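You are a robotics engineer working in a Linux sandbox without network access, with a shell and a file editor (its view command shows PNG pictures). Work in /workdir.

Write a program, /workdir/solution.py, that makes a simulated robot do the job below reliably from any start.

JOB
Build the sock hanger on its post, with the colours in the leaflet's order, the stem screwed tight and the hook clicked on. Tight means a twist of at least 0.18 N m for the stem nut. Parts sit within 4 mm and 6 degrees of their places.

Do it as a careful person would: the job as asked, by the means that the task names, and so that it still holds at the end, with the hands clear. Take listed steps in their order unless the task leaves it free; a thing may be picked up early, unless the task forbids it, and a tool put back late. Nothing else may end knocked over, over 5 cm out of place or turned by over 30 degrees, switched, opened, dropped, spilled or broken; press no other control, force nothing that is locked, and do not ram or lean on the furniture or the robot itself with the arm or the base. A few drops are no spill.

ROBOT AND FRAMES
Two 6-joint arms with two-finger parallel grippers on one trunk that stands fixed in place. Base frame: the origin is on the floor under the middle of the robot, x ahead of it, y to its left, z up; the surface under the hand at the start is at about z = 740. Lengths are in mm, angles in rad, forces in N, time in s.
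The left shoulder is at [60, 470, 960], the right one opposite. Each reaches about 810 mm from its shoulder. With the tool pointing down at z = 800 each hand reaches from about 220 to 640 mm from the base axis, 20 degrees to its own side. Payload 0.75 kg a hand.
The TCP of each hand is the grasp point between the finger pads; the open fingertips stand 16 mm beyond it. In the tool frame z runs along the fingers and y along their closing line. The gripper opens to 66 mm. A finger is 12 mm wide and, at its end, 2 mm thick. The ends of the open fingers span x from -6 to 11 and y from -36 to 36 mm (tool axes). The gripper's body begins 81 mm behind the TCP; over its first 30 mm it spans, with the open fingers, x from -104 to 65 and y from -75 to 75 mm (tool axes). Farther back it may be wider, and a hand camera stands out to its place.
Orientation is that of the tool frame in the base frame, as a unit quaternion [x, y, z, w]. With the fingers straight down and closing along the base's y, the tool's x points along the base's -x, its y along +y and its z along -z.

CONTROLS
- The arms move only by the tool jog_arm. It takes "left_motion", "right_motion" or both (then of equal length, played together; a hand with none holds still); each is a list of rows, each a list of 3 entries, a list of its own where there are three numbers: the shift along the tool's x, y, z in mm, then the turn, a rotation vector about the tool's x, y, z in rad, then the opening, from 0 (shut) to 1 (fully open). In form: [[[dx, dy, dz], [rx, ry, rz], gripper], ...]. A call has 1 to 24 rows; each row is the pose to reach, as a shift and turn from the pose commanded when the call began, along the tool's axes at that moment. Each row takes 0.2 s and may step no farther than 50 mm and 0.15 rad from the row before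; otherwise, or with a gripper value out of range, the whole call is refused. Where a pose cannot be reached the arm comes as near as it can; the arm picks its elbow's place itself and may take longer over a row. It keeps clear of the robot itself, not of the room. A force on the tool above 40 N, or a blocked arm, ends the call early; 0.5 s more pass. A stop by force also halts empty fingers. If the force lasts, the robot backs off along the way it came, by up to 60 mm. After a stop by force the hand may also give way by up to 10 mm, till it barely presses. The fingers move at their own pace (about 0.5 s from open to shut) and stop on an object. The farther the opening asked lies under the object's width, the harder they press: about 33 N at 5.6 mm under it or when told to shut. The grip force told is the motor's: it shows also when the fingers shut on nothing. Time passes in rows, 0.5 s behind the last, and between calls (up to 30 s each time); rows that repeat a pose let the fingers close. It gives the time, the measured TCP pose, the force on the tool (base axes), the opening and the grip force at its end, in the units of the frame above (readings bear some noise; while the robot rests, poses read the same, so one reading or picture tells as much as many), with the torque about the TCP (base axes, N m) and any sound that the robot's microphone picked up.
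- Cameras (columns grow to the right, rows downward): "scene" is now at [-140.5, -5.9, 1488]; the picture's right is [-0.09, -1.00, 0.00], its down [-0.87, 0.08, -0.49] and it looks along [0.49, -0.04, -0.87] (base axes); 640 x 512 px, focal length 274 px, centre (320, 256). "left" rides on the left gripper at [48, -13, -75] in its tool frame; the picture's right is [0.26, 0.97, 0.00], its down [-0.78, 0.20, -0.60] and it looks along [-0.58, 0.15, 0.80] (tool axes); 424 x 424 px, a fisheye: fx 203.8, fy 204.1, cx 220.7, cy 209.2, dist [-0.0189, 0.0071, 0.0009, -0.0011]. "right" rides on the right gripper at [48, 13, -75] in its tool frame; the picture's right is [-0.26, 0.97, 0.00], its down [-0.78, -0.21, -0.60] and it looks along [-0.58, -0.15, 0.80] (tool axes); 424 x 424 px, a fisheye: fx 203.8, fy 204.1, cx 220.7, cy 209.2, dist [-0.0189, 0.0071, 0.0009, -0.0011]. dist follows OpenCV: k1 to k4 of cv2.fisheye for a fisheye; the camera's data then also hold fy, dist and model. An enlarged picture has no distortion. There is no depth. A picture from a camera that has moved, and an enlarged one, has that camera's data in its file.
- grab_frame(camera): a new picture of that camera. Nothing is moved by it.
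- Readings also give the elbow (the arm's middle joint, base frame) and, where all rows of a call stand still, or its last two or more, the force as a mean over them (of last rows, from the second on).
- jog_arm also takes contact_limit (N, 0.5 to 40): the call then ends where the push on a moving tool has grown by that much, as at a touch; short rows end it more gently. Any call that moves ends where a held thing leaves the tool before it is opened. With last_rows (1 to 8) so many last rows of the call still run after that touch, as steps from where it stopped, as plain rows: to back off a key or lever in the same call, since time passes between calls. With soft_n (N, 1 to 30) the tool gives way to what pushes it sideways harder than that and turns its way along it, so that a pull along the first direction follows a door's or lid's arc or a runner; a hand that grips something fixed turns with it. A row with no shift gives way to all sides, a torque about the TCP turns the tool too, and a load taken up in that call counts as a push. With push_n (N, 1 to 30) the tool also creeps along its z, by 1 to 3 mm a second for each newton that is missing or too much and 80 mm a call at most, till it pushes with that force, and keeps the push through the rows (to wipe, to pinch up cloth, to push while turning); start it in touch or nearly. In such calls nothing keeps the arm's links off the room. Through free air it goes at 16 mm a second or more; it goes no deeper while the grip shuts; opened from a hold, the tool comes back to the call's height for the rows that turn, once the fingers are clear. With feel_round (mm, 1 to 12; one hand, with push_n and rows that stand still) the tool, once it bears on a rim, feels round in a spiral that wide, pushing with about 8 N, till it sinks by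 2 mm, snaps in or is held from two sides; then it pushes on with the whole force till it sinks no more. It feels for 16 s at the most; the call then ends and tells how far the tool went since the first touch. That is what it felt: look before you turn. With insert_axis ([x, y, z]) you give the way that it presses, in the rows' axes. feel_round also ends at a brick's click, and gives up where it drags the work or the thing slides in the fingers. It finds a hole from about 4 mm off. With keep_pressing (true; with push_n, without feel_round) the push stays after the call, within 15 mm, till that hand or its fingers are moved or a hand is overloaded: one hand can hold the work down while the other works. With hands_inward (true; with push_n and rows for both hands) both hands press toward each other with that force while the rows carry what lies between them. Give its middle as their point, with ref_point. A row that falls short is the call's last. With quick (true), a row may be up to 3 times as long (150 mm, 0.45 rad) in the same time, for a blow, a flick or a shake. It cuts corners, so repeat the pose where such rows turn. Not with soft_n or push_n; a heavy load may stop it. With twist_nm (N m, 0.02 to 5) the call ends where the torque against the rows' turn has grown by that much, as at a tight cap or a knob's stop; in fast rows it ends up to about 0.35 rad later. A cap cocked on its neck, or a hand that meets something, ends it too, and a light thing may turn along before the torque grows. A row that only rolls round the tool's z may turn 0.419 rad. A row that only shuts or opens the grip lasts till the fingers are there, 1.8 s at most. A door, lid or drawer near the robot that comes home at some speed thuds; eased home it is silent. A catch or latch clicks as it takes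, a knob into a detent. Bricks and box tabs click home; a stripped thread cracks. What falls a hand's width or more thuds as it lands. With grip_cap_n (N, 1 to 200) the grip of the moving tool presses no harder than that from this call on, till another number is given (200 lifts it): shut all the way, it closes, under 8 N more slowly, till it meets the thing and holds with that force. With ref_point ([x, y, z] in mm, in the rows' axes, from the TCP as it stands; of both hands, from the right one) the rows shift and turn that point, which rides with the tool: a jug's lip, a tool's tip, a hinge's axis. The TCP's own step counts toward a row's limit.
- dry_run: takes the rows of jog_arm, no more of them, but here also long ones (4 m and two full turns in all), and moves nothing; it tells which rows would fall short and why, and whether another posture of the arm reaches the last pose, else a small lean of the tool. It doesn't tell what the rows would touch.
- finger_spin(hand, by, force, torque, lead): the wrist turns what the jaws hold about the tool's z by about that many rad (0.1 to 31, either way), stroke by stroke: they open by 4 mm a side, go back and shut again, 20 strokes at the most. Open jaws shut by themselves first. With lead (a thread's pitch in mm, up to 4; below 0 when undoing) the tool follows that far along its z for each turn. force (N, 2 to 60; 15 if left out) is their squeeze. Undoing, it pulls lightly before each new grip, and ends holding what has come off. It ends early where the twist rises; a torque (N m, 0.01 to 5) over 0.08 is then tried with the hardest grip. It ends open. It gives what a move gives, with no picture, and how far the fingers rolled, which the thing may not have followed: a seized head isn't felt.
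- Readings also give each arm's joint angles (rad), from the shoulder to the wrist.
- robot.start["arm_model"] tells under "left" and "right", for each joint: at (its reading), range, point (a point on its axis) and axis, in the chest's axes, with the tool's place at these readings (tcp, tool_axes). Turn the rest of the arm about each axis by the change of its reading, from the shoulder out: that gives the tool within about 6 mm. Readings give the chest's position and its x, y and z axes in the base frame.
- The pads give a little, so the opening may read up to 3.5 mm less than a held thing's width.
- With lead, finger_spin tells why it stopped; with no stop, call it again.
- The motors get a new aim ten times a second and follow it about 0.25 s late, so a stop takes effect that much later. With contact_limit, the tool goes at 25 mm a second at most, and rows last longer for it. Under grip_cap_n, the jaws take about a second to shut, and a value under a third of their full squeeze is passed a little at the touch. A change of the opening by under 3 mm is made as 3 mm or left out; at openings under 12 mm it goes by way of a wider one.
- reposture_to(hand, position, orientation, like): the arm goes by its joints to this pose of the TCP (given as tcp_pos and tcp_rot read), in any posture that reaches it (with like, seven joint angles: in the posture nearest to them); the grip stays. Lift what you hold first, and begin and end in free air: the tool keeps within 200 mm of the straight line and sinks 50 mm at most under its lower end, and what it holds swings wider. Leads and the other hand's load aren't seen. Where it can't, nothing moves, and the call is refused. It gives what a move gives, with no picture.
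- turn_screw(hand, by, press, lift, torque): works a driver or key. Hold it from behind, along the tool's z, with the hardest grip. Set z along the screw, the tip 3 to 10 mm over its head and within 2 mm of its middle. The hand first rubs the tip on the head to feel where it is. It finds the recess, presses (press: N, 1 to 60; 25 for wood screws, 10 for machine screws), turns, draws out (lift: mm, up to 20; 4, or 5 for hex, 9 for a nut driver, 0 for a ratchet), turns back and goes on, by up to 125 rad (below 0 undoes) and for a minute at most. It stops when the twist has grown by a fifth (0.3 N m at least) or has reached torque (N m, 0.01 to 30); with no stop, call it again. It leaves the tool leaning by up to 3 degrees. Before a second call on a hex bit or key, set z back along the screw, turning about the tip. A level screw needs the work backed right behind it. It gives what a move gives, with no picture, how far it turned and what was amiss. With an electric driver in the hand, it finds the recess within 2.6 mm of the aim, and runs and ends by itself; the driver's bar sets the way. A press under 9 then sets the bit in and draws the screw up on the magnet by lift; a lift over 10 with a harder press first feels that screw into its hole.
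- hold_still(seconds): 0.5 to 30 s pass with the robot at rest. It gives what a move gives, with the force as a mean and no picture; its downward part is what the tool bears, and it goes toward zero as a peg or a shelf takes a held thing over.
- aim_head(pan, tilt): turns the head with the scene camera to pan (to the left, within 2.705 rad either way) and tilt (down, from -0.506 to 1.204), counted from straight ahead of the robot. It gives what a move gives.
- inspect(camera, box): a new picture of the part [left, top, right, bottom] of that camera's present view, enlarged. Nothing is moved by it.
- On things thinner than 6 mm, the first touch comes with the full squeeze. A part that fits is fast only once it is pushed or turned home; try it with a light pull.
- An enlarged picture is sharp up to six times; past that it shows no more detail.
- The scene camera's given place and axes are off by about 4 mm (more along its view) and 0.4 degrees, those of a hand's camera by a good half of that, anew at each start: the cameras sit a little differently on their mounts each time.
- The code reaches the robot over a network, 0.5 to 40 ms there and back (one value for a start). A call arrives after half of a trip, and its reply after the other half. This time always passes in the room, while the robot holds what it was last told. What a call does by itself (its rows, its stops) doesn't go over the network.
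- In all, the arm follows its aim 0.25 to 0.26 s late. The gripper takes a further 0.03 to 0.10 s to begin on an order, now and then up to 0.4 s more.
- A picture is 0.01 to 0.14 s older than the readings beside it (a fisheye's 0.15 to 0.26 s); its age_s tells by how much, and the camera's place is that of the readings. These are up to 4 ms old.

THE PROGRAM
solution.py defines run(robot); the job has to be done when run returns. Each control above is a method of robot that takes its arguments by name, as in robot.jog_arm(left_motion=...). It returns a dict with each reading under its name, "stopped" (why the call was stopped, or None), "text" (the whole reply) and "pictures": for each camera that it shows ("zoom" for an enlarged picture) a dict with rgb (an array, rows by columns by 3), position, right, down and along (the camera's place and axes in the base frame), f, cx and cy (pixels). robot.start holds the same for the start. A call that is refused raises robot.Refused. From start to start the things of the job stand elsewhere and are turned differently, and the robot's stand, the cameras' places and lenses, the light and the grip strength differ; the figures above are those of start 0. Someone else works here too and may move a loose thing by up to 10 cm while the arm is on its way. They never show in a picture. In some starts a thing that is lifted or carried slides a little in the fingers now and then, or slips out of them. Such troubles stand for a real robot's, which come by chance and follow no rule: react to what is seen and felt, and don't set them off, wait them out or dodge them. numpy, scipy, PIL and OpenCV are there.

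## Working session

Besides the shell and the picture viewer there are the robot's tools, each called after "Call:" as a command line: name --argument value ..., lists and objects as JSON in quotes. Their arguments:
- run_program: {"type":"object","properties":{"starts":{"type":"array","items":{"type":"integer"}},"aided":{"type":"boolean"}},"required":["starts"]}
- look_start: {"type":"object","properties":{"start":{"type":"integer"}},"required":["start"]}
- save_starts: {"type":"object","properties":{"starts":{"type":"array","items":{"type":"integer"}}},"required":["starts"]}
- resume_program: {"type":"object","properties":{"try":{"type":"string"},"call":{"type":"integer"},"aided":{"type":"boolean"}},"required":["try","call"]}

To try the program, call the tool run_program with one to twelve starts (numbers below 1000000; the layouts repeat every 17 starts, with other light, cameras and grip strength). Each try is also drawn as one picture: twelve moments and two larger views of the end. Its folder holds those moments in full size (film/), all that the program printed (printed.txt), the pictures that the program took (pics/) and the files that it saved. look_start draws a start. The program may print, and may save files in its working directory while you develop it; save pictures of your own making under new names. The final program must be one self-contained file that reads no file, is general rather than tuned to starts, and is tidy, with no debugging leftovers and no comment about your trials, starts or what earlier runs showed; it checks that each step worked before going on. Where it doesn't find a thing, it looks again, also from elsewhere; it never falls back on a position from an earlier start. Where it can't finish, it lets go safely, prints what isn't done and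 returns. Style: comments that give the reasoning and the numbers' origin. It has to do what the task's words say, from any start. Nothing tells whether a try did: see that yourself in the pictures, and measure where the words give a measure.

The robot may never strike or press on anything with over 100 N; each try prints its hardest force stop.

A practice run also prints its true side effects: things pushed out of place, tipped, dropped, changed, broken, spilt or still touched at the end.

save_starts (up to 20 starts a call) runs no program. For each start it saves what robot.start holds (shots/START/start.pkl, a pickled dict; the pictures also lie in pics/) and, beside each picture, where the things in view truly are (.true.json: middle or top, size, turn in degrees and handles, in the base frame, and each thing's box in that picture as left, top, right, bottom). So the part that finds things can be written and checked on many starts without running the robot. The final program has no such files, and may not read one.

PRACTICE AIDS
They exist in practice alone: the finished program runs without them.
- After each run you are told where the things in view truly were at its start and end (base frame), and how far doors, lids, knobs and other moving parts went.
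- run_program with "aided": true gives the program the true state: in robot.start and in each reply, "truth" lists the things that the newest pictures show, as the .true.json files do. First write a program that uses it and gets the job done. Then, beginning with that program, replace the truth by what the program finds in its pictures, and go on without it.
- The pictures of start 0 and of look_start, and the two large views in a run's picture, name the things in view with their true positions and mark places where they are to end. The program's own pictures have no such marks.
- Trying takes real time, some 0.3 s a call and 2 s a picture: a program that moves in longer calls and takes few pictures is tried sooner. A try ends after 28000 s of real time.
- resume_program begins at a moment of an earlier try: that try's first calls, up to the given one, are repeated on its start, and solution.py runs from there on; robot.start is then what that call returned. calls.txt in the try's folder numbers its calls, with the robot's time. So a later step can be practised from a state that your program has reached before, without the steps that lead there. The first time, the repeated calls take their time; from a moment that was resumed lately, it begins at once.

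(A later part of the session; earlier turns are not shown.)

```bash
cd /workdir && cat src/a_geometry.py src/c_arm.py src/d_parts.py
```

```text
import functools
import itertools

import cv2
import numpy as np
from scipy.linalg import block_diag
from scipy.optimize import least_squares
from scipy.spatial import ConvexHull
from scipy.spatial.transform import Rotation

DEG = np.pi / 180
EX, EY, EZ = np.eye(3)


class Trouble(Exception):
    """A step did not work."""


# ---------------------------------------------------------------------------
# Poses: 4 x 4 matrices (or stacks of them), mm and rad
# ---------------------------------------------------------------------------

def unit(v):
    v = np.asarray(v, float)
    return v / np.maximum(np.linalg.norm(v, axis=-1, keepdims=True), 1e-12)


def norm(v):
    return float(np.linalg.norm(v))


def wrap(angle):
    return (angle + np.pi) % (2 * np.pi) - np.pi


def heading(v):
    return np.arctan2(v[..., 1], v[..., 0])


def polar(r, angle, z=0.0):
    return np.array([r * np.cos(angle), r * np.sin(angle), z])


def shift(x=0.0, y=0.0, z=0.0):
    T = np.eye(4)
    T[:3, 3] = x, y, z
    return T


def rot(axis, angle):
    T = np.zeros(np.shape(angle) + (4, 4)) + np.eye(4)
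    i, j = (axis + 1) % 3, (axis + 2) % 3
    T[..., i, i] = T[..., j, j] = np.cos(angle)
    T[..., j, i] = np.sin(angle)
    T[..., i, j] = -T[..., j, i]
    return T


def rot_x(angle):
    return rot(0, angle)


def rot_y(angle):
    return rot(1, angle)


def rot_z(angle):
    return rot(2, angle)


def pose(R, p):
    T = np.eye(4)
    T[:3, :3], T[:3, 3] = R, p
    return T


def inv(T):
    return np.linalg.inv(T)


def apply(T, P):
    move = T[:3, 3] if T.ndim == 2 else T[..., None, :3, 3]
    return np.asarray(P, float) @ np.swapaxes(T[..., :3, :3], -1, -2) + move


def rotvec(T):
    return Rotation.from_matrix(T[:3, :3]).as_rotvec()


def rotmat(v):
    return cv2.Rodrigues(np.array(v, float))[0]


def nudged(T, d, centre=None):
    """T shifted by d[:3] and turned by d[3:] about a centre (its own origin), in the outer axes."""
    R, centre = rotmat(d[3:]), T[:3, 3] if centre is None else centre
    return pose(R @ T[:3, :3], centre + R @ (T[:3, 3] - centre) + d[:3])


def gap(A, B):
    """The nudge that takes pose A to pose B."""
    return np.r_[B[:3, 3] - A[:3, 3], rotvec(B @ inv(A))]


def angle_between(a, b):
    return float(np.arccos(np.clip(unit(a) @ unit(b), -1, 1)))


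# ---------------------------------------------------------------------------
# Arm kinematics; the lengths follow from the joint points in robot.start["arm_model"]
# ---------------------------------------------------------------------------

UPPER_ARM, FOREARM, WRIST_TO_TCP, UPPER_BEND = 305.94, 300.0, 199.7, 0.1974
# The joints' ranges less a margin. The wrist stays bent, since its neighbours spin round
# when it passes through straight, and so does the elbow (0.197 is straight).
JOINT_LOW = np.array([-2.9, -1.7, 0.34, -2.9, 0.22, -3.02])
JOINT_HIGH = np.array([2.9, 1.15, 3.0, 2.9, 2.12, 3.02])


def shoulder(side):
    """side is +1 for the right arm and -1 for the left, whose rolling joints count the other way."""
    return np.array([60.0, -470.0 * side, 960.0])


def joint_frames(side, q):
    q = np.moveaxis(np.asarray(q, float), -1, 0)
    waist = shift(*shoulder(side)) @ rot_z(side * q[0])
    elbow = waist @ rot_y(q[1] + UPPER_BEND) @ shift(z=UPPER_ARM) @ rot_y(q[2] - UPPER_BEND)
    wrist = elbow @ rot_z(side * q[3]) @ shift(z=FOREARM) @ rot_y(q[4])
    return waist, elbow, wrist, wrist @ rot_z(side * q[5]) @ shift(z=WRIST_TO_TCP)


def forward(side, q):
    return joint_frames(side, q)[3]


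def jacobian(side, q):
    waist, elbow, wrist, tool = joint_frames(side, q)
    joints = ((waist, 2, side), (waist, 1, 1), (elbow, 1, 1), (elbow, 2, side), (wrist, 1, 1), (wrist, 2, side))
    axes = np.array([F[:3, k] * sign for F, k, sign in joints])
    levers = np.array([tool[:3, 3] - F[:3, 3] for F, _, _ in joints])
    return np.c_[np.cross(axes, levers), axes].T


def inverse(side, T):
    """The elbow-up joint angles for T; beyond reach, those of the stretched arm."""
    w = T[..., :3, 3] - WRIST_TO_TCP * T[..., :3, 2] - shoulder(side)
    d = np.linalg.norm(w, axis=-1)
    down = np.arccos(w[..., 2] / d)
    upper = down - np.arccos(np.clip((UPPER_ARM ** 2 + d * d - FOREARM ** 2) / (2 * UPPER_ARM * d), -1, 1))
    fore = down + np.arccos(np.clip((FOREARM ** 2 + d * d - UPPER_ARM ** 2) / (2 * FOREARM * d), -1, 1))
    M = rot_y(-fore) @ rot_z(-heading(w)) @ T
    return np.stack([side * heading(w), upper - UPPER_BEND, fore - upper + UPPER_BEND,
                     side * np.arctan2(M[..., 1, 2], M[..., 0, 2]), np.arccos(np.clip(M[..., 2, 2], -1, 1)),
                     side * np.arctan2(M[..., 2, 1], -M[..., 2, 0])], -1)


def joint_room(q):
    return np.minimum(q - JOINT_LOW, JOINT_HIGH - q).min(-1)


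def tool_at(p, towards, lean):
    """Fingers down at p, leaning by lean towards a heading; the camera is on the side they lean from."""
    return shift(*p) @ rot_z(towards) @ rot_y(np.pi - lean)


def eased(rows):
    """Shares 0..1 of a move that takes so many rows at full pace; a long one starts and ends slower."""
    n = max(1, int(np.ceil(rows)))
    steps = np.r_[0.5, np.ones(n - 1), 0.5] if n > 2 else np.ones(n)
    return np.cumsum(steps) / steps.sum()


# ---------------------------------------------------------------------------
# One hand: true poses in, rows out
# ---------------------------------------------------------------------------

FULL_OPENING = 66.0
# What makes the true pose differ from the one read: six joint zeros, the sag of the three
# pitching joints, and what the fingertips leave unknown of the camera's seat (shift and turn).
# Their likely sizes:
ERROR_SIZES = np.r_[np.array([1.2, 1.2, 1.2, 2.5, 2.5, 2.5, 0.4, 0.4, 0.4]) * DEG, [0.7] * 3, [0.25 * DEG] * 3]
# How far a joint's command has to lead it (rad) to keep it sliding against its friction,
# backward and forward, as measured in free air. Each hand refines its own copy as it goes.
SLIDING_LEAD = np.array([[-0.003, -0.033, -0.014, -0.002, -0.004, -0.002],
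                         [0.003, -0.003, 0.002, 0.002, 0.001, 0.002]])
LEAD_PLAY = np.array([0.003, 0.015, 0.01, 0.001, 0.004, 0.001])
STIFFNESS = np.array([80, 300, 260, 45, 45, 10])      # N m per rad that a joint trails its command


class Link:
    """The robot's calls, and the newest reply that had readings."""

    def __init__(self, robot):
        self.robot, self.reply = robot, robot.start
        self.heard = ""                       # the sounds picked up since this was last cleared

    def call(self, name, **arguments):
        try:
            self.reply = getattr(self.robot, name)(**arguments)
        except self.robot.Refused as refusal:
            raise Trouble(f"{name} was refused: {refusal}")
        self.heard += str(self.reply.get("heard", ""))
        if self.reply.get("heard") or self.reply["stopped"]: say('HEARD', self.reply.get("heard"), self.reply["stopped"])  # DEV
        return self.reply

    def enlarge(self, camera, uv, margin, least):
        """An enlarged picture that holds these pixels of the camera, at least least pixels high."""
        size = np.array(self.robot.start["pictures"][camera]["rgb"].shape[1::-1], float)
        low, high = np.clip(uv.min(0) - margin, 0, size), np.clip(uv.max(0) + margin, 0, size)
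        half = size / 2 * min(1.0, max(((high - low) / size).max(), least / size[1]))
        middle = np.clip((low + high) / 2, half, size - half)
        box = np.r_[middle - half, middle + half].round().astype(int).tolist()
        return View(self.robot.inspect(camera=camera, box=box)["pictures"]["zoom"])


class Hand:
    def __init__(self, link, name):
        self.link, self.name, self.side = link, name, 1 if name == "right" else -1
        self.errors = np.zeros(len(ERROR_SIZES))
        self.fix = np.eye(4)                  # what the cameras add to the error model at this place
        self.lead = SLIDING_LEAD.copy()
        self.command = None                   # the commanded pose, while it is known
        self.opening = self.width
        self.load = self.grasp = None         # the thing in the fingers, and how it was taken
        self.posts = []                       # while it watches the other hand: more poses to do so from
        self.lens = link.reply["pictures"][name]
        self.mount = inv(self.reading) @ View(self.lens).camera
        self.seat = np.zeros(6)               # the camera's nudge on its mount, as the fingertips show it

    def told(self, key):
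        return self.link.reply[f"{self.name}_{key}"]

    @property
    def width(self):
        return float(self.told("grip_width"))

    def shut_on(self, width):
        """Whether the fingers are shut on a thing this wide; the pads give by up to 3.5 mm."""
        return -4.0 < self.width - width < 1.5

    @property
    def reading(self):
        return pose(Rotation.from_quat(self.told("tcp_rot")).as_matrix(), self.told("tcp_pos"))

    @property
    def joints(self):
        """The joint readings, sharpened by the TCP reading, which has the finer digits."""
        q = np.delete(np.array(self.told("joint angles"), float), 2)
        J = jacobian(self.side, q)[:3] / 0.1
        miss = (self.reading[:3, 3] - forward(self.side, q)[:3, 3]) / 0.1
        return q + np.linalg.solve(J.T @ J + np.eye(6) / 0.0006 ** 2, J.T @ miss)

    def leave(self):
        """Forget what holds only for the place where the hand has been."""
        self.fix, self.posts = np.eye(4), []

    def offsets(self, q, errors=None):
        errors = self.errors if errors is None else errors
        pitch = np.cumsum(q[..., [1, 2, 4]], -1) + [UPPER_BEND, 0, 0]
        return errors[:6] + (np.sin(pitch) * errors[6:9]) @ np.eye(6)[[1, 2, 4]]

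    def pose_at(self, q):
        return self.fix @ forward(self.side, q + self.offsets(q))

    def joints_for(self, T):
        q = inverse(self.side, inv(self.fix) @ T)
        return q - self.offsets(q - self.offsets(q))

    def room(self, T):
        """By how much (rad) the joints stay inside their limits at T; below 0 it is out of reach."""
        q = self.joints_for(T)
        return np.minimum(joint_room(q), joint_room(q + self.offsets(q) * [0, 0, 1, 0, 0, 0]))

    @property
    def at(self):
        return self.pose_at(self.joints)

    @property
    def gripper(self):
        return gripper_shape(round(self.width)), self.at

    def true_camera(self, q, given, errors):
        return (forward(self.side, q + self.offsets(q, errors)) @ inv(forward(self.side, q))
                @ given @ nudged(np.eye(4), self.seat + errors[9:]))

    @property
    def eye(self):
        """The camera's true pose in the tool frame."""
        return self.mount @ nudged(np.eye(4), self.seat + self.errors[9:])

    # -- pictures -----------------------------------------------------------

    def pixels(self, P):
        """Fisheye pixels of points given in the tool frame."""
        Q = apply(inv(self.eye), P)
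        angle = np.arctan2(np.hypot(Q[:, 0], Q[:, 1]), Q[:, 2])
        angle = angle * (1 + self.lens["dist"][0] * angle ** 2 + self.lens["dist"][1] * angle ** 4)
        return unit(Q[:, :2]) * (self.lens["f"] * angle)[:, None] + [self.lens["cx"], self.lens["cy"]]

    def look(self, points, margin=12):
        """An enlarged picture round the points. Its camera is the true one, not the one given."""
        uv = self.pixels(apply(inv(self.at), np.atleast_2d(points)))
        view = self.link.enlarge(self.name, uv, margin, 75)
        view.given, view.joints = view.camera, self.joints
        view.camera = self.fix @ self.true_camera(view.joints, view.given, self.errors)
        view.hiders = [self.gripper]
        return view

    # -- motion -------------------------------------------------------------

    def aim(self, q):
        """Command these joint angles outright, which also tells the pose that rows count from."""
        self.command = None
        T = forward(self.side, np.maximum(q, [-9, -9, UPPER_BEND + 0.07, -9, -9, -9]))
        self.link.call("reposture_to", hand=self.name, position=T[:3, 3].tolist(),
                       orientation=Rotation.from_matrix(T[:3, :3]).as_quat().tolist(),
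                       like=list(self.told("joint angles")))
        self.command = T

    def commanded(self):
        """The commanded pose. No reading tells it, so after a stop it is set anew where the hand is."""
        if self.command is None:
            self.aim(self.joints + self.lead.mean(0))
        return self.command

    def send(self, poses, **options):
        """Command these poses (as the motors count), a row each. Returns why it stopped, or None."""
        for start in range(0, len(poses), 24):
            chunk = poses[start:start + 24]
            rows = [[S[:3, 3].tolist(), rotvec(S).tolist(), float(np.clip(self.opening / FULL_OPENING, 0, 1))]
                    for S in inv(self.commanded()) @ chunk]
            stopped = self.link.call("jog_arm", **{self.name + "_motion": rows}, **options)["stopped"]
            self.command = None if stopped or "push_n" in options else chunk[-1]
            if stopped:
                return stopped
        return None

    def play(self, aims, **options):
        """Command these joint angles, with more rows put in where a step is too long for one."""
        poses, last = [], self.commanded()
        for T in forward(self.side, np.maximum(aims, [-9, -9, UPPER_BEND + 0.07, -9, -9, -9])):
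            d = gap(last, T)
            n = int(max(norm(d[:3]) / 48, norm(d[3:]) / 0.145)) + 1
            poses += [nudged(last, d * (i + 1) / n) for i in range(n)]
            last = T
        return self.send(poses, **options)

    def leading(self, path):
        """The commands that take the joints along a path, each led by what its friction takes."""
        way = np.clip(np.diff(np.vstack([self.joints, path]), axis=0) / 0.0004, -1, 1)
        middle = self.lead.mean(0)
        return path + middle + way * (self.lead[1] - middle), way[-1]

    def follow(self, path, **options):
        """Move along a path of joint angles through free air, and learn from where it ends."""
        aims, way = self.leading(np.array(path))
        # Joints left under load creep on, so the command ends in the middle of their friction.
        stopped = self.play(np.vstack([aims, aims[-1], path[-1] + self.lead.mean(0)]), **options)
        if stopped:
            raise Trouble(f"the {self.name} arm was stopped: {stopped}")
        miss = path[-1] - self.joints
        for j in np.nonzero((np.abs(way) == 1) & (np.abs(miss) < 0.02))[0]:
            self.lead[int(way[j] > 0), j] += 0.5 * np.clip(miss[j], -0.004, 0.004)
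        self.lead = np.clip(self.lead, SLIDING_LEAD - LEAD_PLAY, SLIDING_LEAD + LEAD_PLAY)

    def line(self, target, pace=20.0, start=None):
        """Joint angles along the straight way to target, pace mm a row at most, eased at both ends."""
        start = self.at if start is None else start
        d = gap(start, target)
        shares = eased(max(norm(d[:3]) / pace, norm(d[3:]) / (0.004 * pace + 0.02)))
        return self.joints_for(np.array([nudged(start, d * s) for s in shares]))

    def swing(self, a, b, pace=40.0):
        """From joint angles a to b with every joint turning evenly: it keeps within reach and limits."""
        marks = forward(self.side, np.linspace(a, b, 7))
        steps = np.array([gap(A, B) for A, B in zip(marks, marks[1:])])
        rows = 6 * max(np.linalg.norm(steps[:, :3], axis=1).max() / pace,
                       np.linalg.norm(steps[:, 3:], axis=1).max() / (0.0035 * pace))
        return a + np.outer(eased(rows), b - a)

    def settle(self, target, tolerance=0.7, tries=4):
        """Small moves until the TCP reads within tolerance of target. Returns what is left (mm)."""
        for _ in range(tries):
            d = gap(self.at, target)
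            if norm(d[:3]) < tolerance and norm(d[3:]) < (0.3 + 0.5 * tolerance) * DEG:
                break
            self.aim(self.leading(self.joints_for(target)[None])[0][0])
        return norm(gap(self.at, target)[:3])

    def bear(self, q, force, point):
        """With the tool blocked at the joint angles q, push with this force through a point.

        A command that merely lay beyond the work would also shove it sideways and twist it.
        """
        J = jacobian(self.side, q)
        torques = J.T @ np.r_[force, np.cross(point - self.pose_at(q)[:3, 3], force)] / 1000
        way, middle = np.sign(np.linalg.solve(J, np.r_[force, 0, 0, 0])), self.lead.mean(0)
        return self.play(np.tile(q + middle + way * (self.lead[1] - middle) + torques / STIFFNESS, (3, 1)))

    def relax(self):
        """Stop pressing: command the pose that the hand has."""
        self.play((self.joints + self.lead.mean(0))[None])

    def grip(self, opening):
        self.opening = opening
        self.send([self.commanded()] * 3)


# ---------------------------------------------------------------------------
# The parts; their sizes are fitted to enlarged pictures from several sides
# ---------------------------------------------------------------------------

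TABLE = 740.0
TABLE_FRONT, TABLE_SIDE = 230.0, 650.0    # from the post that is screwed to it to the table's edges
HUB_LEVEL = 823.0             # the hub's top face, which is the origin of its frame
SOCKET_RADIUS, SOCKET_HALF = 30.55, 6.27
BOSS_TOP, STUD_RADIUS, STUD_TOP = 14.4, 3.85, 48.0
# A peg arm's origin lies on its tenon's axis, level with the bar's underside; x runs along the bar.
BAR_END, BAR_TOP, BAR_HALF, TENON = 138.0, 14.0, 6.0, 22.0
STAR_RADIUS = SOCKET_RADIUS + BAR_END
# Disc, nut and hook have their origin at the mouth of their hole and z along it.
DISC_RADIUS, DISC_PLATE, DISC_BOSS, DISC_TOP = 40.0, 3.6, 14.0, 18.0
NUT_RADIUS, NUT_BODY, NUT_COLLAR, NUT_TOP = 14.2, (20.0, 46.0), 52.0, 66.0
CAP_RADIUS, CAP_TOP, WIRE_RADIUS, LOOP_RADIUS, LOOP_MIDDLE = 9.0, 22.0, 3.7, 20.4, 66.5
COLOURS = ("blue", "green", "yellow", "pink")


def hub_shape():
    hub = Shape("white")
    hub.prism(polygon(8, 41 / np.cos(22.5 * DEG), 22.5 * DEG), -20, 0, edges="ts")
    hub.cylinder(15.9, 0, BOSS_TOP).cylinder(STUD_RADIUS, BOSS_TOP, STUD_TOP, edges="st")
    for k in range(8):
        square = polygon(4, SOCKET_HALF * 2 ** 0.5, 45 * DEG) + [SOCKET_RADIUS, 0]
        square = apply(rot_z(k * 45 * DEG), np.c_[square, np.zeros(4)])
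        for a, b in zip(square, np.roll(square, 1, 0)):
            hub.line(a, b, unit(square.mean(0) - (a + b) / 2))
    return hub


def post_shape():
    """The cup that holds the hub, and the foot plate under it, in the hub's frame."""
    post = Shape("wood").prism(polygon(8, 50 / np.cos(22.5 * DEG), 22.5 * DEG), -83, -20, edges="")
    return post.box((-56, 56), (-56, 56), (-83, -72), edges="")


def arm_shape(colour, top_glance=0.2):
    arm = Shape(colour, 1.2)
    arm.top_glance = top_glance
    arm.rounded_box((-BAR_HALF, BAR_END), (-BAR_HALF, BAR_HALF), (0, BAR_TOP), 0.8)
    arm.rounded_box((-BAR_HALF, BAR_HALF), (-BAR_HALF, BAR_HALF), (-TENON, 1.5), 0.8, (2, 1))
    arm.painted = 2
    for x in (69, 123):                                   # the two clothes pegs
        arm.box((x - 7, x + 7), (-10, 10), (-58, -3), edges="")
    return arm


def rack_shape():
    """The stretch of a rack that belongs to one peg arm, in that arm's frame."""
    rack = Shape("wood").box((-19, 19), (-22, 22), (-72, -1.5), edges="")
    return rack.box((-26, 96), (-22, 22), (-72, -60), edges="")


def board_shape():
    """The small board with two upright pins that lies about on the table."""
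    board = Shape("red wood").box((-35, 35), (-75, 75), (0, 8), edges="t")
    board.painted = 1
    for y in (-40, 40):
        board.cylinder(4, 8, 23, shift(y=y), "")
    return board


def leaflet_shape():
    """An A3 sheet that leans back by 30 degrees, and the room under it; x runs up the sheet from its foot."""
    sheet = Shape("white", 5.0).box((0, 300), (-212, 212), (-2, 0), edges="t")
    sheet.painted = 1
    return sheet.solid([(x, y, z) for x, z in ((7, -12), (280, -12), (75, -130)) for y in (-200, 200)])


def disc_shape():
    disc = Shape("white").cylinder(DISC_RADIUS, 0, DISC_PLATE, edges="bt")
    return disc.cylinder(DISC_BOSS, DISC_PLATE, DISC_TOP, edges="ts").ring(4.4, DISC_TOP, hole=True)


def nut_shape():
    nut = Shape("teal", 1.0).cylinder(10.9, 0, NUT_BODY[0], edges="bs").ring(3.8, 0, hole=True)
    nut.cylinder(NUT_RADIUS, *NUT_BODY, edges="s").ring(13.7, NUT_BODY[0]).ring(13.7, NUT_BODY[1])
    return nut.cylinder(8.4, NUT_BODY[1], NUT_COLLAR, edges="ts").cylinder(3.9, NUT_COLLAR, NUT_TOP, edges="ts")


def hook_shape():
    """The wire leaves the cap along z, bends off towards x and curls back over the axis."""
    hook = Shape("white", 1.0).cylinder(CAP_RADIUS, 0, CAP_TOP)
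    a = np.linspace(60, 302, 10) * DEG
    wire = np.vstack([CAP_TOP * EZ, 35.7 * EZ, LOOP_MIDDLE * EZ + LOOP_RADIUS * np.c_[np.sin(a), 0 * a, -np.cos(a)]])
    for a, b in zip(wire, wire[1:]):
        along = unit(b - a)
        hook.cylinder(WIRE_RADIUS, 0, norm(b - a), pose(np.c_[np.cross(EY, along), EY, along], a), "s")
    return hook


@functools.lru_cache(None)
def gripper_shape(width):
    """Fingers, rail, wrist and both cameras in the tool frame, as the other hand's camera shows them."""
    gripper = Shape("white", halo=1.5)
    levels = ((16, (-1.4, 8), (0, 2)), (-55, (-30, 26), (6.8, 28)), (-75, (-30, 26), (6.8, 35)))
    for s in (1, -1):
        gripper.solid([(x, s * (width / 2 + y), z) for z, xs, ys in levels for x in xs for y in ys])
    gripper.box((-24, 24), (-77, 77), (-104, -77), edges="")
    gripper.box((-42, 30), (-40, 40), (-200, -77), edges="")
    gripper.box((-112, -42), (-24, 24), (-142, -90), edges="")
    return gripper.box((30, 64), (-25, 25), (-100, -78), edges="")


def fingertip_shape(width):
    """The last 25 mm of both fingers, exactly enough to tell how the hand's own camera sits."""
    tips = Shape("black", 0.8)
    for s in (1, -1):
        end, root = ([(x, s * (width / 2 + y), z) for x in xs for y in ys[::int(np.sign(x))]]
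                     for z, xs, ys in ((15.5, (-1.4, 8), (0, 2)), (-9.5, (-10.1, 12.3), (2.4, 15))))
        for k in range(4):
            tips.line(end[k - 1], end[k]).line(end[k], root[k])
        tips.solid(end + root)
    return tips


HUB, POST, RACK, BOARD = hub_shape(), post_shape(), rack_shape(), board_shape()
DISC, NUT, HOOK = disc_shape(), nut_shape(), hook_shape()
LEAFLET, LEAFLET_LEAN = leaflet_shape(), rot_y(-60 * DEG)
# The table's top, the black platform and the arms' feet on it.
FURNITURE = Shape("wood").box((-500, 1200), (-900, 900), (500, TABLE), edges="")
FURNITURE.box((-500, 175), (-900, 900), (TABLE, 835), edges="")
FURNITURE.box((-40, 140), (395, 545), (835, 1000), edges="").box((-40, 140), (-545, -395), (835, 1000), edges="")
FOREARM_SHAPE = Shape("white").box((-45, 45), (-45, 45), (-40, FOREARM), edges="")
ARMS = {colour: arm_shape(colour) for colour in COLOURS}
# Against the light, a bar's top face loses its colour even when seen from 30 degrees above.
GLARING_ARMS = {colour: arm_shape(colour, 0.5) for colour in COLOURS}

# The ways each part can lie: a pose, and the turns about the vertical that make a difference.
ALL_ROUND = np.arange(0, 360, 10) * DEG
HUB_RESTS = [(shift(z=HUB_LEVEL), [0.0])]
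RACK_LEVEL, DROOP = 809.5, 2 * DEG            # in a rack an arm droops, and points away from the robot
RACK_RESTS = [(shift(z=RACK_LEVEL) @ rot_y(DROOP), np.arange(-75, 76, 5) * DEG)]
FALLEN_RESTS = [(shift(z=TABLE + 7) @ rot_x(s * 90 * DEG), np.arange(0, 360, 6) * DEG) for s in (1, -1)]
BOARD_RESTS = [(shift(z=TABLE), np.arange(0, 180, 6) * DEG)]
DISC_RESTS = [(shift(z=TABLE), [0.0])]
NUT_RESTS = [(shift(z=TABLE + NUT_RADIUS) @ rot_y(90 * DEG), ALL_ROUND)]
HOOK_RESTS = [(shift(z=TABLE + CAP_RADIUS + 1) @ rot_y(94 * DEG) @ rot_z(s * 90 * DEG), ALL_ROUND) for s in (1, -1)]
```

```bash
cd /workdir && cat src/b_vision.py
```

```text
# ---------------------------------------------------------------------------
# Shapes: convex solids (for hiding and clearance) with the edges that a camera sees
# ---------------------------------------------------------------------------

CREASE, OUTLINE, HOLE = 0, 1, 2


class Shape:
    def __init__(self, colour, spacing=1.5, halo=1.0):
        self.colour, self.spacing = colour, spacing
        self.halo = halo                      # margin by which it hides what lies behind it
        self.solids = []                      # planes (normal, offset): inside is n.x <= offset
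        self.sharp = np.zeros((0, 9))         # point, tangent, way into a hole (zero if none)
        self.round = np.zeros((0, 7))         # axis point, axis, radius: outline depends on the view
        self.eased = np.zeros((0, 13))        # rounded edge: as round, with the two faces' normals
        self.corners = np.zeros((0, 3))
        self.hulls = []
        self.painted = None                   # how many of the solids have the colour, if not all
        # A glossy face seen at a glance (under this sine) mirrors the room: the colour ends where it begins.
        self.glance = self.top_glance = 0.2

    def _along(self, a, b):
        n = max(2, int(norm(b - a) / self.spacing))
        return a + np.outer(np.linspace(0, 1, n + 2)[1:-1], b - a), np.tile(unit(b - a), (n, 1))

    def line(self, a, b, into=(0, 0, 0)):
        P, T = self._along(np.asarray(a, float), np.asarray(b, float))
        self.sharp = np.vstack([self.sharp, np.c_[P, T, np.tile(into, (len(P), 1))]])
        return self

    def ring(self, r, z, frame=np.eye(4), hole=False):
        a = np.linspace(0, 2 * np.pi, max(12, int(2 * np.pi * r / self.spacing)), endpoint=False)
        out = np.c_[np.cos(a), np.sin(a), 0 * a]
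        R = frame[:3, :3].T
        rows = np.c_[apply(frame, r * out + z * EZ), np.cross(EZ, out) @ R, -out @ R * hole]
        self.sharp = np.vstack([self.sharp, rows])
        return self

    def solid(self, points):
        hull = ConvexHull(np.asarray(points, float))
        self.hulls.append(hull)
        self.solids.append(np.unique(hull.equations.round(5), axis=0) * [1, 1, 1, -1])
        self.corners = np.vstack([self.corners, hull.points])
        return self

    def prism(self, outline, z0, z1, frame=np.eye(4), edges="bts"):
        """A convex prism; edges names those to be seen: bottom, top, sides."""
        low, high = (apply(frame, np.c_[outline, np.full(len(outline), z)]) for z in (z0, z1))
        for i in range(len(low)):
            for key, a, b in (("b", low[i - 1], low[i]), ("t", high[i - 1], high[i]),
                              ("s", low[i], high[i])):
                if key in edges:
                    self.line(a, b)
        return self.solid(np.vstack([low, high]))

    def box(self, x, y, z, frame=np.eye(4), edges="bts"):
        outline = [(x[0], y[0]), (x[1], y[0]), (x[1], y[1]), (x[0], y[1])]
        return self.prism(outline, z[0], z[1], frame, edges)

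    def rounded_box(self, x, y, z, r, open_end=None):
        """A box with edges rounded by r; the face (axis, 0 or 1) named open_end has no edges."""
        ends = np.array([x, y, z], float) + [r, -r]
        points = []
        for index in itertools.product((0, 1), repeat=3):
            corner, normals = ends[(0, 1, 2), index], np.diag(2.0 * np.array(index) - 1)
            points += list(corner + r * normals)
            for k in range(3):
                faces = [(j, index[j]) for j in range(3) if j != k]
                if index[k] == 0 and open_end not in faces:
                    P, T = self._along(corner, corner + np.eye(3)[k] * (ends[k, 1] - ends[k, 0]))
                    rest = np.r_[r, normals[faces[0][0]], normals[faces[1][0]]]
                    self.eased = np.vstack([self.eased, np.c_[P, T, np.tile(rest, (len(P), 1))]])
        return self.solid(points)

    def rod(self, a, b, r):
        P, T = self._along(np.asarray(a, float), np.asarray(b, float))
        self.round = np.vstack([self.round, np.c_[P, T, np.full(len(P), r)]])
        return self

    def cylinder(self, r, z0, z1, frame=np.eye(4), edges="bts"):
        self.prism(polygon(20, r), z0, z1, frame, "")
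        for key, z in (("b", z0), ("t", z1)):
            if key in edges:
                self.ring(r, z, frame)
        if "s" in edges:
            self.rod(apply(frame, z0 * EZ), apply(frame, z1 * EZ), r)
        return self

    def skin(self):
        """Points on the surface, 3 mm apart near the origin and sparser farther out."""
        cloud = [self.corners]
        for hull in self.hulls:
            for a, b, c in hull.points[hull.simplices]:
                n = min(24, int(max(norm(b - a), norm(c - a), norm(c - b)) / 3) + 1)
                i, j = np.triu_indices(n + 1)
                cloud.append(a + np.outer(j / n, b - a) + np.outer(i / n, c - b))
        cloud = np.vstack(cloud)
        cell = 3 * 2 ** np.floor(np.log2(1 + np.linalg.norm(cloud, axis=1, keepdims=True) / 25))
        first = np.unique(np.c_[np.floor(cloud / cell), cell], axis=0, return_index=True)[1]
        return np.vstack([cloud[first], self.corners[::max(1, len(self.corners) // 100)]])

    def distance(self, P, most):
        """How far the points (a column each) lie outside the shape at least; most for those far from it."""
        far = np.full(P.shape[1], most, np.float32)
        for hull, planes in zip(self.hulls, self.solids):
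            low, high = np.float32([hull.min_bound, hull.max_bound])[..., None]
            boxed = np.sqrt((np.maximum(np.maximum(low - P, P - high), 0) ** 2).sum(0))
            near = np.nonzero(boxed < far)[0]
            outside = (np.float32(planes[:, :3]) @ P[:, near] - np.float32(planes[:, 3:])).max(0)
            far[near] = np.minimum(far[near], np.where(boxed[near] > 0, np.maximum(outside, boxed[near]), outside))
        return far

    def blocks(self, eye, P, grow=0.0, beyond=False):
        """Which sight lines from eye to the points meet the shape; or, going on beyond them, its colour."""
        hit = np.zeros(len(P), bool)
        for planes in self.solids[:self.painted if beyond else None]:
            room = planes[:, 3] + grow - planes[:, :3] @ eye
            rate = (P - eye) @ planes[:, :3].T
            t = room / np.where(np.abs(rate) < 1e-9, 1e-9, rate)
            enter = np.where(rate <= -1e-9, t, 0).max(1)
            leave = np.where(rate > -1e-9, t, np.inf).min(1)
            # A camera is not hidden by its own housing.
            hit |= (enter < (leave if beyond else np.minimum(leave, 1))) & (room.min() < 0)
        return hit

    def edges(self, eye):
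        """Edge points seen from eye: place, way across the edge (outward), and kind."""
        C, A, r = self.round[:, :3], self.round[:, 3:6], self.round[:, 6:]
        to_eye = eye - C - A * ((eye - C) * A).sum(1, keepdims=True)
        k = np.minimum(r / np.maximum(np.linalg.norm(to_eye, axis=1, keepdims=True), 1e-6), 0.9)
        near, side = C + r * k * unit(to_eye), r * np.sqrt(1 - k * k) * np.cross(A, unit(to_eye))
        faces = self.eased[:, 7:].reshape(-1, 2, 3)
        facing = (faces * unit(eye - self.eased[:, None, :3])).sum(2, keepdims=True)
        coloured = facing > np.where(faces[..., 2:] > 0, self.top_glance, self.glance)
        E, faces, facing, coloured = (rows[coloured.any((1, 2))] for rows in (self.eased, faces, facing, coloured))
        share = np.where(facing.prod(1, keepdims=True) < 0, np.abs(facing[:, ::-1]), 1)
        P = np.vstack([self.sharp[:, :3], near + side, near - side,
                       E[:, :3] + E[:, 6:7] * unit((faces * share).sum(1))])
        tangent = np.vstack([self.sharp[:, 3:6], A, A, E[:, 3:6]])
        into, mirror = np.zeros((2, len(P), 3))
        into[:len(self.sharp)] = self.sharp[:, 6:]
        mirror[len(P) - len(E):] = (faces * ((facing > 0) & ~coloured)).sum(1)
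        across = np.cross(tangent, unit(P - eye))
        seen = ~self.blocks(eye, P, -0.15) & (np.linalg.norm(across, axis=1) > 0.1)
        P, across, into, mirror = P[seen], unit(across[seen]), into[seen], mirror[seen]
        ahead, behind = (self.blocks(eye, P + s * across, beyond=True) for s in (0.7, -0.7))
        kind = np.where(into.any(1), HOLE, np.where((ahead != behind) | mirror.any(1), OUTLINE, CREASE))
        turn = np.where((into - mirror).any(1), (across * (into - mirror)).sum(1) > 0, ahead)
        return P, np.where(turn[:, None], -across, across), kind


def polygon(n, r, start=0.0):
    a = start + np.arange(n) * 2 * np.pi / n
    return r * np.c_[np.cos(a), np.sin(a)]


# ---------------------------------------------------------------------------
# Pictures
# ---------------------------------------------------------------------------

# Chroma (ln R/G, ln B/G) is left alone by shading, while sheen and overexposure pale it. So
# each colour is a line from pale to deep, sampled from pictures in many lights.
CHROMA = {"blue": [(-0.03, 0.17), (-0.52, 0.42), (-1.0, 0.65)],
          "teal": [(-0.28, -0.06), (-1.6, 0.0)],
          "green": [(-0.15, -0.3), (-0.55, -0.58), (-0.9, -0.9)],
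          "yellow": [(0.02, -0.52), (0.1, -0.85), (0.24, -1.2), (0.2, -2.0)],
          "pink": [(0.22, 0.06), (0.5, 0.22), (0.85, 0.15)],
          "white": [(-0.02, 0.02), (0.09, -0.14)],
          "wood": [(0.06, -0.28), (0.25, -0.38), (0.48, -0.66)],
          "brick": [(0.36, -0.24), (0.7, -0.35)]}
CHROMA_STEP, CHROMA_ZERO = 0.02, 100


def chroma_tables():
    """For each colour, its share of every chroma: the nearer its line, the larger."""
    grid = (np.stack(np.meshgrid(*[np.arange(160)] * 2), -1) - CHROMA_ZERO) * CHROMA_STEP
    pull = {}
    for name, line in CHROMA.items():
        line, far = np.array(line), []
        for a, b in zip(line, line[1:]):
            t = np.clip((grid - a) @ (b - a) / ((b - a) @ (b - a)), 0, 1)
            far.append(((grid - a - t[..., None] * (b - a)) ** 2).sum(2))
        pull[name] = 1 / (np.min(far, 0) + 0.04 ** 2) ** 2
    return {name: (p / sum(pull.values())).astype(np.float32) for name, p in pull.items()}


CHROMA_TABLES = chroma_tables()


class View:
    """A distortion-free picture; camera is its pose (right, down, along) in the frame in use."""

    def __init__(self, picture):
        self.rgb = np.asarray(picture["rgb"], np.float32)
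        self.f = float(picture["f"])
        self.centre = np.array([picture["cx"], picture["cy"]], float) - 0.5
        axes = np.array([picture[k] for k in ("right", "down", "along")], float).T
        self.camera = pose(Rotation.from_matrix(axes).as_matrix(), picture["position"])
        self.size = np.array(self.rgb.shape[1::-1])
        self.smooth = cv2.GaussianBlur(self.rgb, (0, 0), 0.9)
        self.hiders = []                      # the gripper that carries the camera
        self._likeness = {}

    def project(self, P):
        Q = apply(inv(self.camera), P)
        return self.f * Q[..., :2] / np.maximum(Q[..., 2:], 1e-3) + self.centre

    def on_level(self, uv, z):
        """Where the pixels' sight lines meet the level z."""
        flat = (np.asarray(uv, float) - self.centre) / self.f
        way = np.concatenate([flat, np.ones_like(flat[..., :1])], -1) @ self.camera[:3, :3].T
        return self.camera[:3, 3] + way * (z - self.camera[2, 3]) / way[..., 2:]

    def inside(self, uv, margin=3):
        return ((uv >= margin) & (uv < self.size - 1 - margin)).all(-1)

    def covered(self, things):
        """Per pixel, 1 where one of these (shape, pose) shows."""
        mask = np.zeros(self.rgb.shape[:2], np.float32)
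        for shape, T in things + self.hiders:
            for hull in shape.hulls:
                P = apply(T, hull.points)
                if apply(inv(self.camera), P)[:, 2].min() > 10:
                    cv2.fillConvexPoly(mask, cv2.convexHull(self.project(P).round().astype(np.int32)), 1)
        return mask

    def likeness(self, colour):
        """Per pixel, 0 to 1: how much it looks like that colour."""
        if colour not in self._likeness:
            L = np.log(self.smooth + 6)
            dark = 1 / (1 + (self.smooth.max(2) / 75) ** 8)
            table = CHROMA_TABLES[{"red wood": "wood", "black": "white"}.get(colour, colour)]
            like = sample(table, (L[..., ::2] - L[..., 1:2]) / CHROMA_STEP + CHROMA_ZERO)
            if colour in ("white", "black"):              # neither has a chroma
                like = like * (1 - dark) if colour == "white" else dark
            if colour == "red wood" and like.max() > 0.5:  # its ln R/B is 0.23 above the table's
                red = L[..., 0] - L[..., 2]
                like *= np.clip((red - np.median(red[like > 0.5]) - 0.06) / 0.12, 0, 1)
            self._likeness[colour] = like.astype(np.float32)
        return self._likeness[colour]


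def sample(image, uv):
    uv = uv.astype(np.float32)
    return cv2.remap(image, uv[..., 0], uv[..., 1], cv2.INTER_LINEAR, borderMode=cv2.BORDER_REPLICATE)


# ---------------------------------------------------------------------------
# Fitting a shape's edges to pictures
# ---------------------------------------------------------------------------

class Trace:
    """The shape's visible edge points in one view, and the picture's edges across each of them."""

    def __init__(self, shape, T, view, hiders):
        eye = view.camera[:3, 3]
        P, across, kind = shape.edges(apply(inv(T), eye))
        W = apply(T, P)
        keep = view.inside(view.project(W)) & (apply(inv(view.camera), W)[:, 2] > 15)
        for other, at in list(hiders) + view.hiders:
            keep &= ~other.blocks(apply(inv(at), eye), apply(inv(at), W), other.halo)
        self.view, self.colour = view, shape.colour
        self.P, self.kind, W, across = P[keep], kind[keep], W[keep], across[keep] @ T[:3, :3].T
        self.uv = view.project(W)
        along = unit(view.project(W + 0.1 * unit(np.cross(across, W - eye))) - self.uv)
        self.normal = along[:, ::-1] * [1, -1]
        self.normal *= np.sign(((view.project(W + 0.1 * across) - self.uv) * self.normal).sum(1))[:, None]
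        self.along = along
        # Blur and sheen make an outline swell or shrink: by this many pixels, likely within 0.25 mm.
        self.swell, self.swell_size = 0.0, 0.25 * view.f / max(norm(T[:3, 3] - eye), 1)

    def search(self, reach):
        """Find the colour steps within reach pixels, each with a weight for how well it suits."""
        s = np.arange(-reach - 4, reach + 5)
        line = self.uv[:, None] + s[:, None] * self.normal[:, None]
        rgb = sum(sample(self.view.smooth, line + k * self.along[:, None]) for k in (-2, 0, 2)) / 3
        step = (rgb[:, 2:] - rgb[:, :-2]) / 2
        strength = np.linalg.norm(step, axis=2)
        before, at, after = strength[:, 2:-4], strength[:, 3:-3], strength[:, 4:-2]
        peak = (at >= before) & (at > after)
        self.offset = s[4:-4] + 0.5 * (before - after) / np.minimum(before - 2 * at + after, -1e-6) * peak
        contrast = at / (np.linalg.norm(rgb[:, 4:-4], axis=2) + 30)
        like = sample(self.view.likeness(self.colour), line)
        inner, outer = like[:, 1:-7], like[:, 7:-1]
        kind = self.kind[:, None]
        suits = np.where(kind == OUTLINE, inner * (1 - 0.8 * outer),
                         np.where(kind == HOLE, outer * (step[:, 3:-3].sum(2) > 0), 0.6 * inner * outer))
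        full = np.where(kind == CREASE, 0.012, 0.025)     # contrast per pixel of a clear edge
        self.weight = peak * suits * contrast ** 2 / (contrast ** 2 + full ** 2)

    def residuals(self, T, sigma, centre):
        """Per point: how far its edge lies off, how sure that is, and the effect of a nudge of T."""
        camera = self.view.camera
        W = apply(T, self.P)
        Q = apply(inv(camera), W)
        moved = ((self.view.project(W) - self.uv) * self.normal).sum(1)
        off = self.offset - (moved + self.swell * (self.kind == OUTLINE))[:, None]
        w = self.weight * np.exp(-0.5 * (off / sigma) ** 2)
        total = w.sum(1)
        slope = np.c_[self.normal, -(self.normal * Q[:, :2]).sum(1) / Q[:, 2]] * self.view.f / Q[:, 2:]
        slope = slope @ camera[:3, :3].T
        return ((w * off).sum(1) / (total + 1e-9), total / (total + 0.2),
                np.c_[slope, np.cross(W - centre, slope)])

    def best_shifts(self, reach, count):
        """The picture shifts, up to reach pixels, that lay the most edge points on fitting edges."""
        k = 3                                             # a third of the size is fine enough here
        small = lambda image: cv2.resize(image, None, fx=1 / k, fy=1 / k, interpolation=cv2.INTER_AREA)
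        like = small(self.view.likeness(self.colour))
        light = np.log(small(self.view.smooth).mean(2) + 10)
        n = int(reach / k) + 1
        slopes = [[np.pad(g, n + 1) for g in np.gradient(cv2.GaussianBlur(image, (0, 0), 1.0))[::-1]]
                  for image in (like, light)]
        like = np.pad(cv2.dilate(like, np.ones((3, 3))), n + 1)
        score = np.zeros((2 * n + 1, 2 * n + 1))
        for (u, v), (nu, nv), kind in zip(((self.uv - 1) / k).round().astype(int) + 1, self.normal, self.kind):
            part = np.s_[v:v + 2 * n + 1, u:u + 2 * n + 1]
            gu, gv = slopes[int(kind != OUTLINE)]
            rise = gu[part] * nu + gv[part] * nv
            if kind == OUTLINE:
                score += np.clip(-rise / 0.15, -0.3, 1)
            elif kind == HOLE:
                score += np.clip(rise / 0.10, -0.3, 1) * like[part]
            else:
                score += 0.2 * np.clip(np.abs(rise) / 0.03, 0, 1) * like[part]
        v, u = np.nonzero(score == cv2.dilate(score, np.ones((5, 5))))
        order = np.argsort(-score[v, u])[:count]
        return [k * np.array([u[i] - n, v[i] - n], float) for i in order]


def spread(mm, deg, T=np.eye(4), centre=None):
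    """The covariance of a nudge about a centre, from standard deviations along and about T's axes."""
    B = np.kron(np.eye(2), T[:3, :3])
    if centre is not None:
        B[:3, 3:] = np.cross(B[3:, 3:].T, centre - T[:3, 3]).T
    return B @ np.diag(np.r_[np.broadcast_to(mm, 3), np.broadcast_to(deg, 3) * DEG] ** 2.0) @ B.T


def adjust(bodies, hiders, views, covs, centre, start=None, sigmas=(8, 4, 2, 1.2)):
    """Find the nudges about a centre that lay the bodies' edges on the pictures' edges.

    There is one unknown nudge for each covariance in covs. Bodies and hiders are (shape, pose,
    mix) and views (view, mix), where mix tells which of the nudges move that thing. The window
    in which edges count narrows from round to round. Returns the nudges and, by body and
    view, the share of the edge points that fit and their number.
    """
    n, prior = len(covs), np.linalg.inv(block_diag(*covs))
    x = np.zeros((n, 6)) if start is None else np.array(start, float)
    for sigma in sigmas:
        traces = []
        for v, (view, riding) in enumerate(views):
            things = [(shape, nudged(T, np.subtract(mix, riding) @ x, centre)) for shape, T, mix in bodies + hiders]
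            for b, (shape, T, mix) in enumerate(bodies):
                trace = Trace(*things[b], view, things[:b] + things[b + 1:])
                if len(trace.P) > 5:
                    trace.search(int(3 * sigma) + 2)
                    traces.append((b, v, trace, T, np.subtract(mix, riding)))
        shares, counts = np.zeros((2, len(bodies), len(views)))
        for _ in range(5):
            # Each trace's swell is one more unknown.
            H = block_diag(prior, np.diag([trace.swell_size ** -2 for _, _, trace, _, _ in traces]))
            g = -H @ np.r_[x.ravel(), [trace.swell for _, _, trace, _, _ in traces]]
            for k, (b, v, trace, T, mix) in enumerate(traces):
                off, sure, J = trace.residuals(nudged(T, mix @ x, centre), sigma, centre)
                outline = trace.kind == OUTLINE
                J = np.c_[np.kron(mix[None], J), np.outer(outline, np.eye(len(traces))[k])]
                # Errors along an edge go together: a view counts as some 40 independent points.
                w = sure * min(1.0, 40 / len(off)) / (0.5 * sigma) ** 2
                H += J.T @ (J * w[:, None])
                g += J.T @ (w * off)
                counts[b, v] = (trace.kind != CREASE).sum()
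                shares[b, v] = sure[trace.kind != CREASE].sum() / (counts[b, v] + 5)
            step = np.linalg.solve(H, g)
            x = x + step[:6 * n].reshape(n, 6)
            for (_, _, trace, _, _), change in zip(traces, step[6 * n:]):
                trace.swell = np.clip(trace.swell + change, -2.5 * trace.swell_size, 2.5 * trace.swell_size)
    return x, shares, counts


class Fit:
    """A fitted pose, the share of its edge points that lie on picture edges, and their number."""

    def __init__(self, T, score, points):
        self.T, self.score, self.points = T, score, points


def refine(shape, guess, cov, views, hiders=(), start=np.zeros(6), sigmas=(8, 4, 2, 1.2)):
    """Fit one shape to pictures; cov is how unsure the guess is.

    The first camera is taken as known, and the others to 0.4 mm and 0.15 degrees against it.
    """
    mixes = np.eye(len(views))
    x, shares, counts = adjust([(shape, guess, mixes[0])], [(s, T, 0 * mixes[0]) for s, T in hiders],
                               list(zip(views, mixes * (1 - mixes[0]))), [cov] + [spread(0.4, 0.15)] * (len(views) - 1),
                               guess[:3, 3], np.outer(mixes[0], start), sigmas)
    return Fit(nudged(guess, x[0]), float((shares * counts).sum() / max(counts.sum(), 1)), int(counts.sum()))


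def locate(shape, guess, cov, views, hiders=(), reach=0.0, tries=3, sigmas=(8, 4, 2, 1.2)):
    """Like refine, but first looks up to reach mm round the guess in the first view."""
    view, starts = views[0], [np.zeros(6)]
    trace = Trace(shape, guess, view, hiders)
    if reach and len(trace.P) > 5:
        per_px = apply(inv(view.camera) @ guess, trace.P.mean(0))[2] / view.f
        # Each shift in the picture is made by the likeliest nudge that gives it.
        across = np.c_[view.camera[:3, :2].T, np.zeros((2, 3))]
        gain = cov @ across.T @ np.linalg.inv(across @ cov @ across.T)
        starts += [gain @ s * per_px for s in trace.best_shifts(reach / per_px, tries)]
    return max((refine(shape, guess, cov, views, hiders, start, sigmas) for start in starts),
               key=lambda fit: fit.score * min(1.0, fit.points / max(1, 0.5 * len(trace.P))) ** 0.5)


def search(shape, rests, views, hiders, area, holder=None, count=4):
    """Fits of a shape that lies somewhere in an area (x and y ranges), the best first.

    rests are the ways it can lie: (pose, turns about the vertical). For each, the pictures are
    laid flat at its height and matched with its outline from above, at 2 mm a pixel. holder is a
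    shape that it stands in.
    """
    grid = np.stack(np.meshgrid(*[np.arange(*ends, 2.0) for ends in area]), -1)
    # What is hidden counts a little for the shape, which may well go on behind it.
    likes = [np.where(view.covered(hiders), np.float32(0.2), view.likeness(shape.colour)) for view in views]
    hulls, fits = shape.hulls[:shape.painted], []
    for rest, turns in rests:
        body = apply(rest, np.vstack([hull.points for hull in hulls]))
        middle = (body.min(0) + body.max(0)) / 2
        points = np.dstack([grid, np.full(grid.shape[:2], middle[2])])
        plan = np.max([sample(like, view.project(points)) * view.inside(view.project(points))
                       for view, like in zip(views, likes)], 0)
        n = int(np.linalg.norm((body - middle)[:, :2], axis=1).max() / 2) + 8
        poses, matches = [rot_z(turn) @ shift(*-middle[:2]) @ rest for turn in turns], []
        for T in poses:
            inner = np.zeros((2 * n + 1, 2 * n + 1), np.uint8)
            for hull in hulls:
                corners = (apply(T, hull.points)[:, :2] / 2 + n).round().astype(np.int32)
                cv2.fillConvexPoly(inner, cv2.convexHull(corners), 1)
            band = cv2.dilate(inner, np.ones((13, 13))) - cv2.dilate(inner, np.ones((5, 5)))
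            matches.append(cv2.filter2D(plan, -1, inner / inner.sum() - 0.8 * band / band.sum(),
                                        borderType=cv2.BORDER_CONSTANT))
        matches = np.array(matches)
        for _ in range(count):
            k, v, u = np.unravel_index(matches.argmax(), matches.shape)
            if matches[k, v, u] < 0.25:
                break
            # Near this place, only the same thing turned well away is worth another try.
            alike = np.abs(wrap(np.array(turns) - turns[k])) < 50 * DEG
            matches[alike, max(v - n // 2, 0):v + n // 2, max(u - n // 2, 0):u + n // 2] = 0
            guess = shift(*grid[v, u]) @ poses[k]
            view = min(views, key=lambda w: np.abs(w.project(points[v, u]) / w.size - 0.5).max())
            # One picture hardly tells height and tilt, so these are kept as they are in that rest.
            cov = spread([8, 8, 0.5], [0.5, 0.5, 8], shift(*points[v, u]), guess[:3, 3])
            around = hiders + ([(holder, guess)] if holder else [])
            fits.append(locate(shape, guess, cov, [view], around, 12, 1, (6, 3, 2, 1.2)))
    return sorted(fits, key=lambda fit: -fit.score)
```

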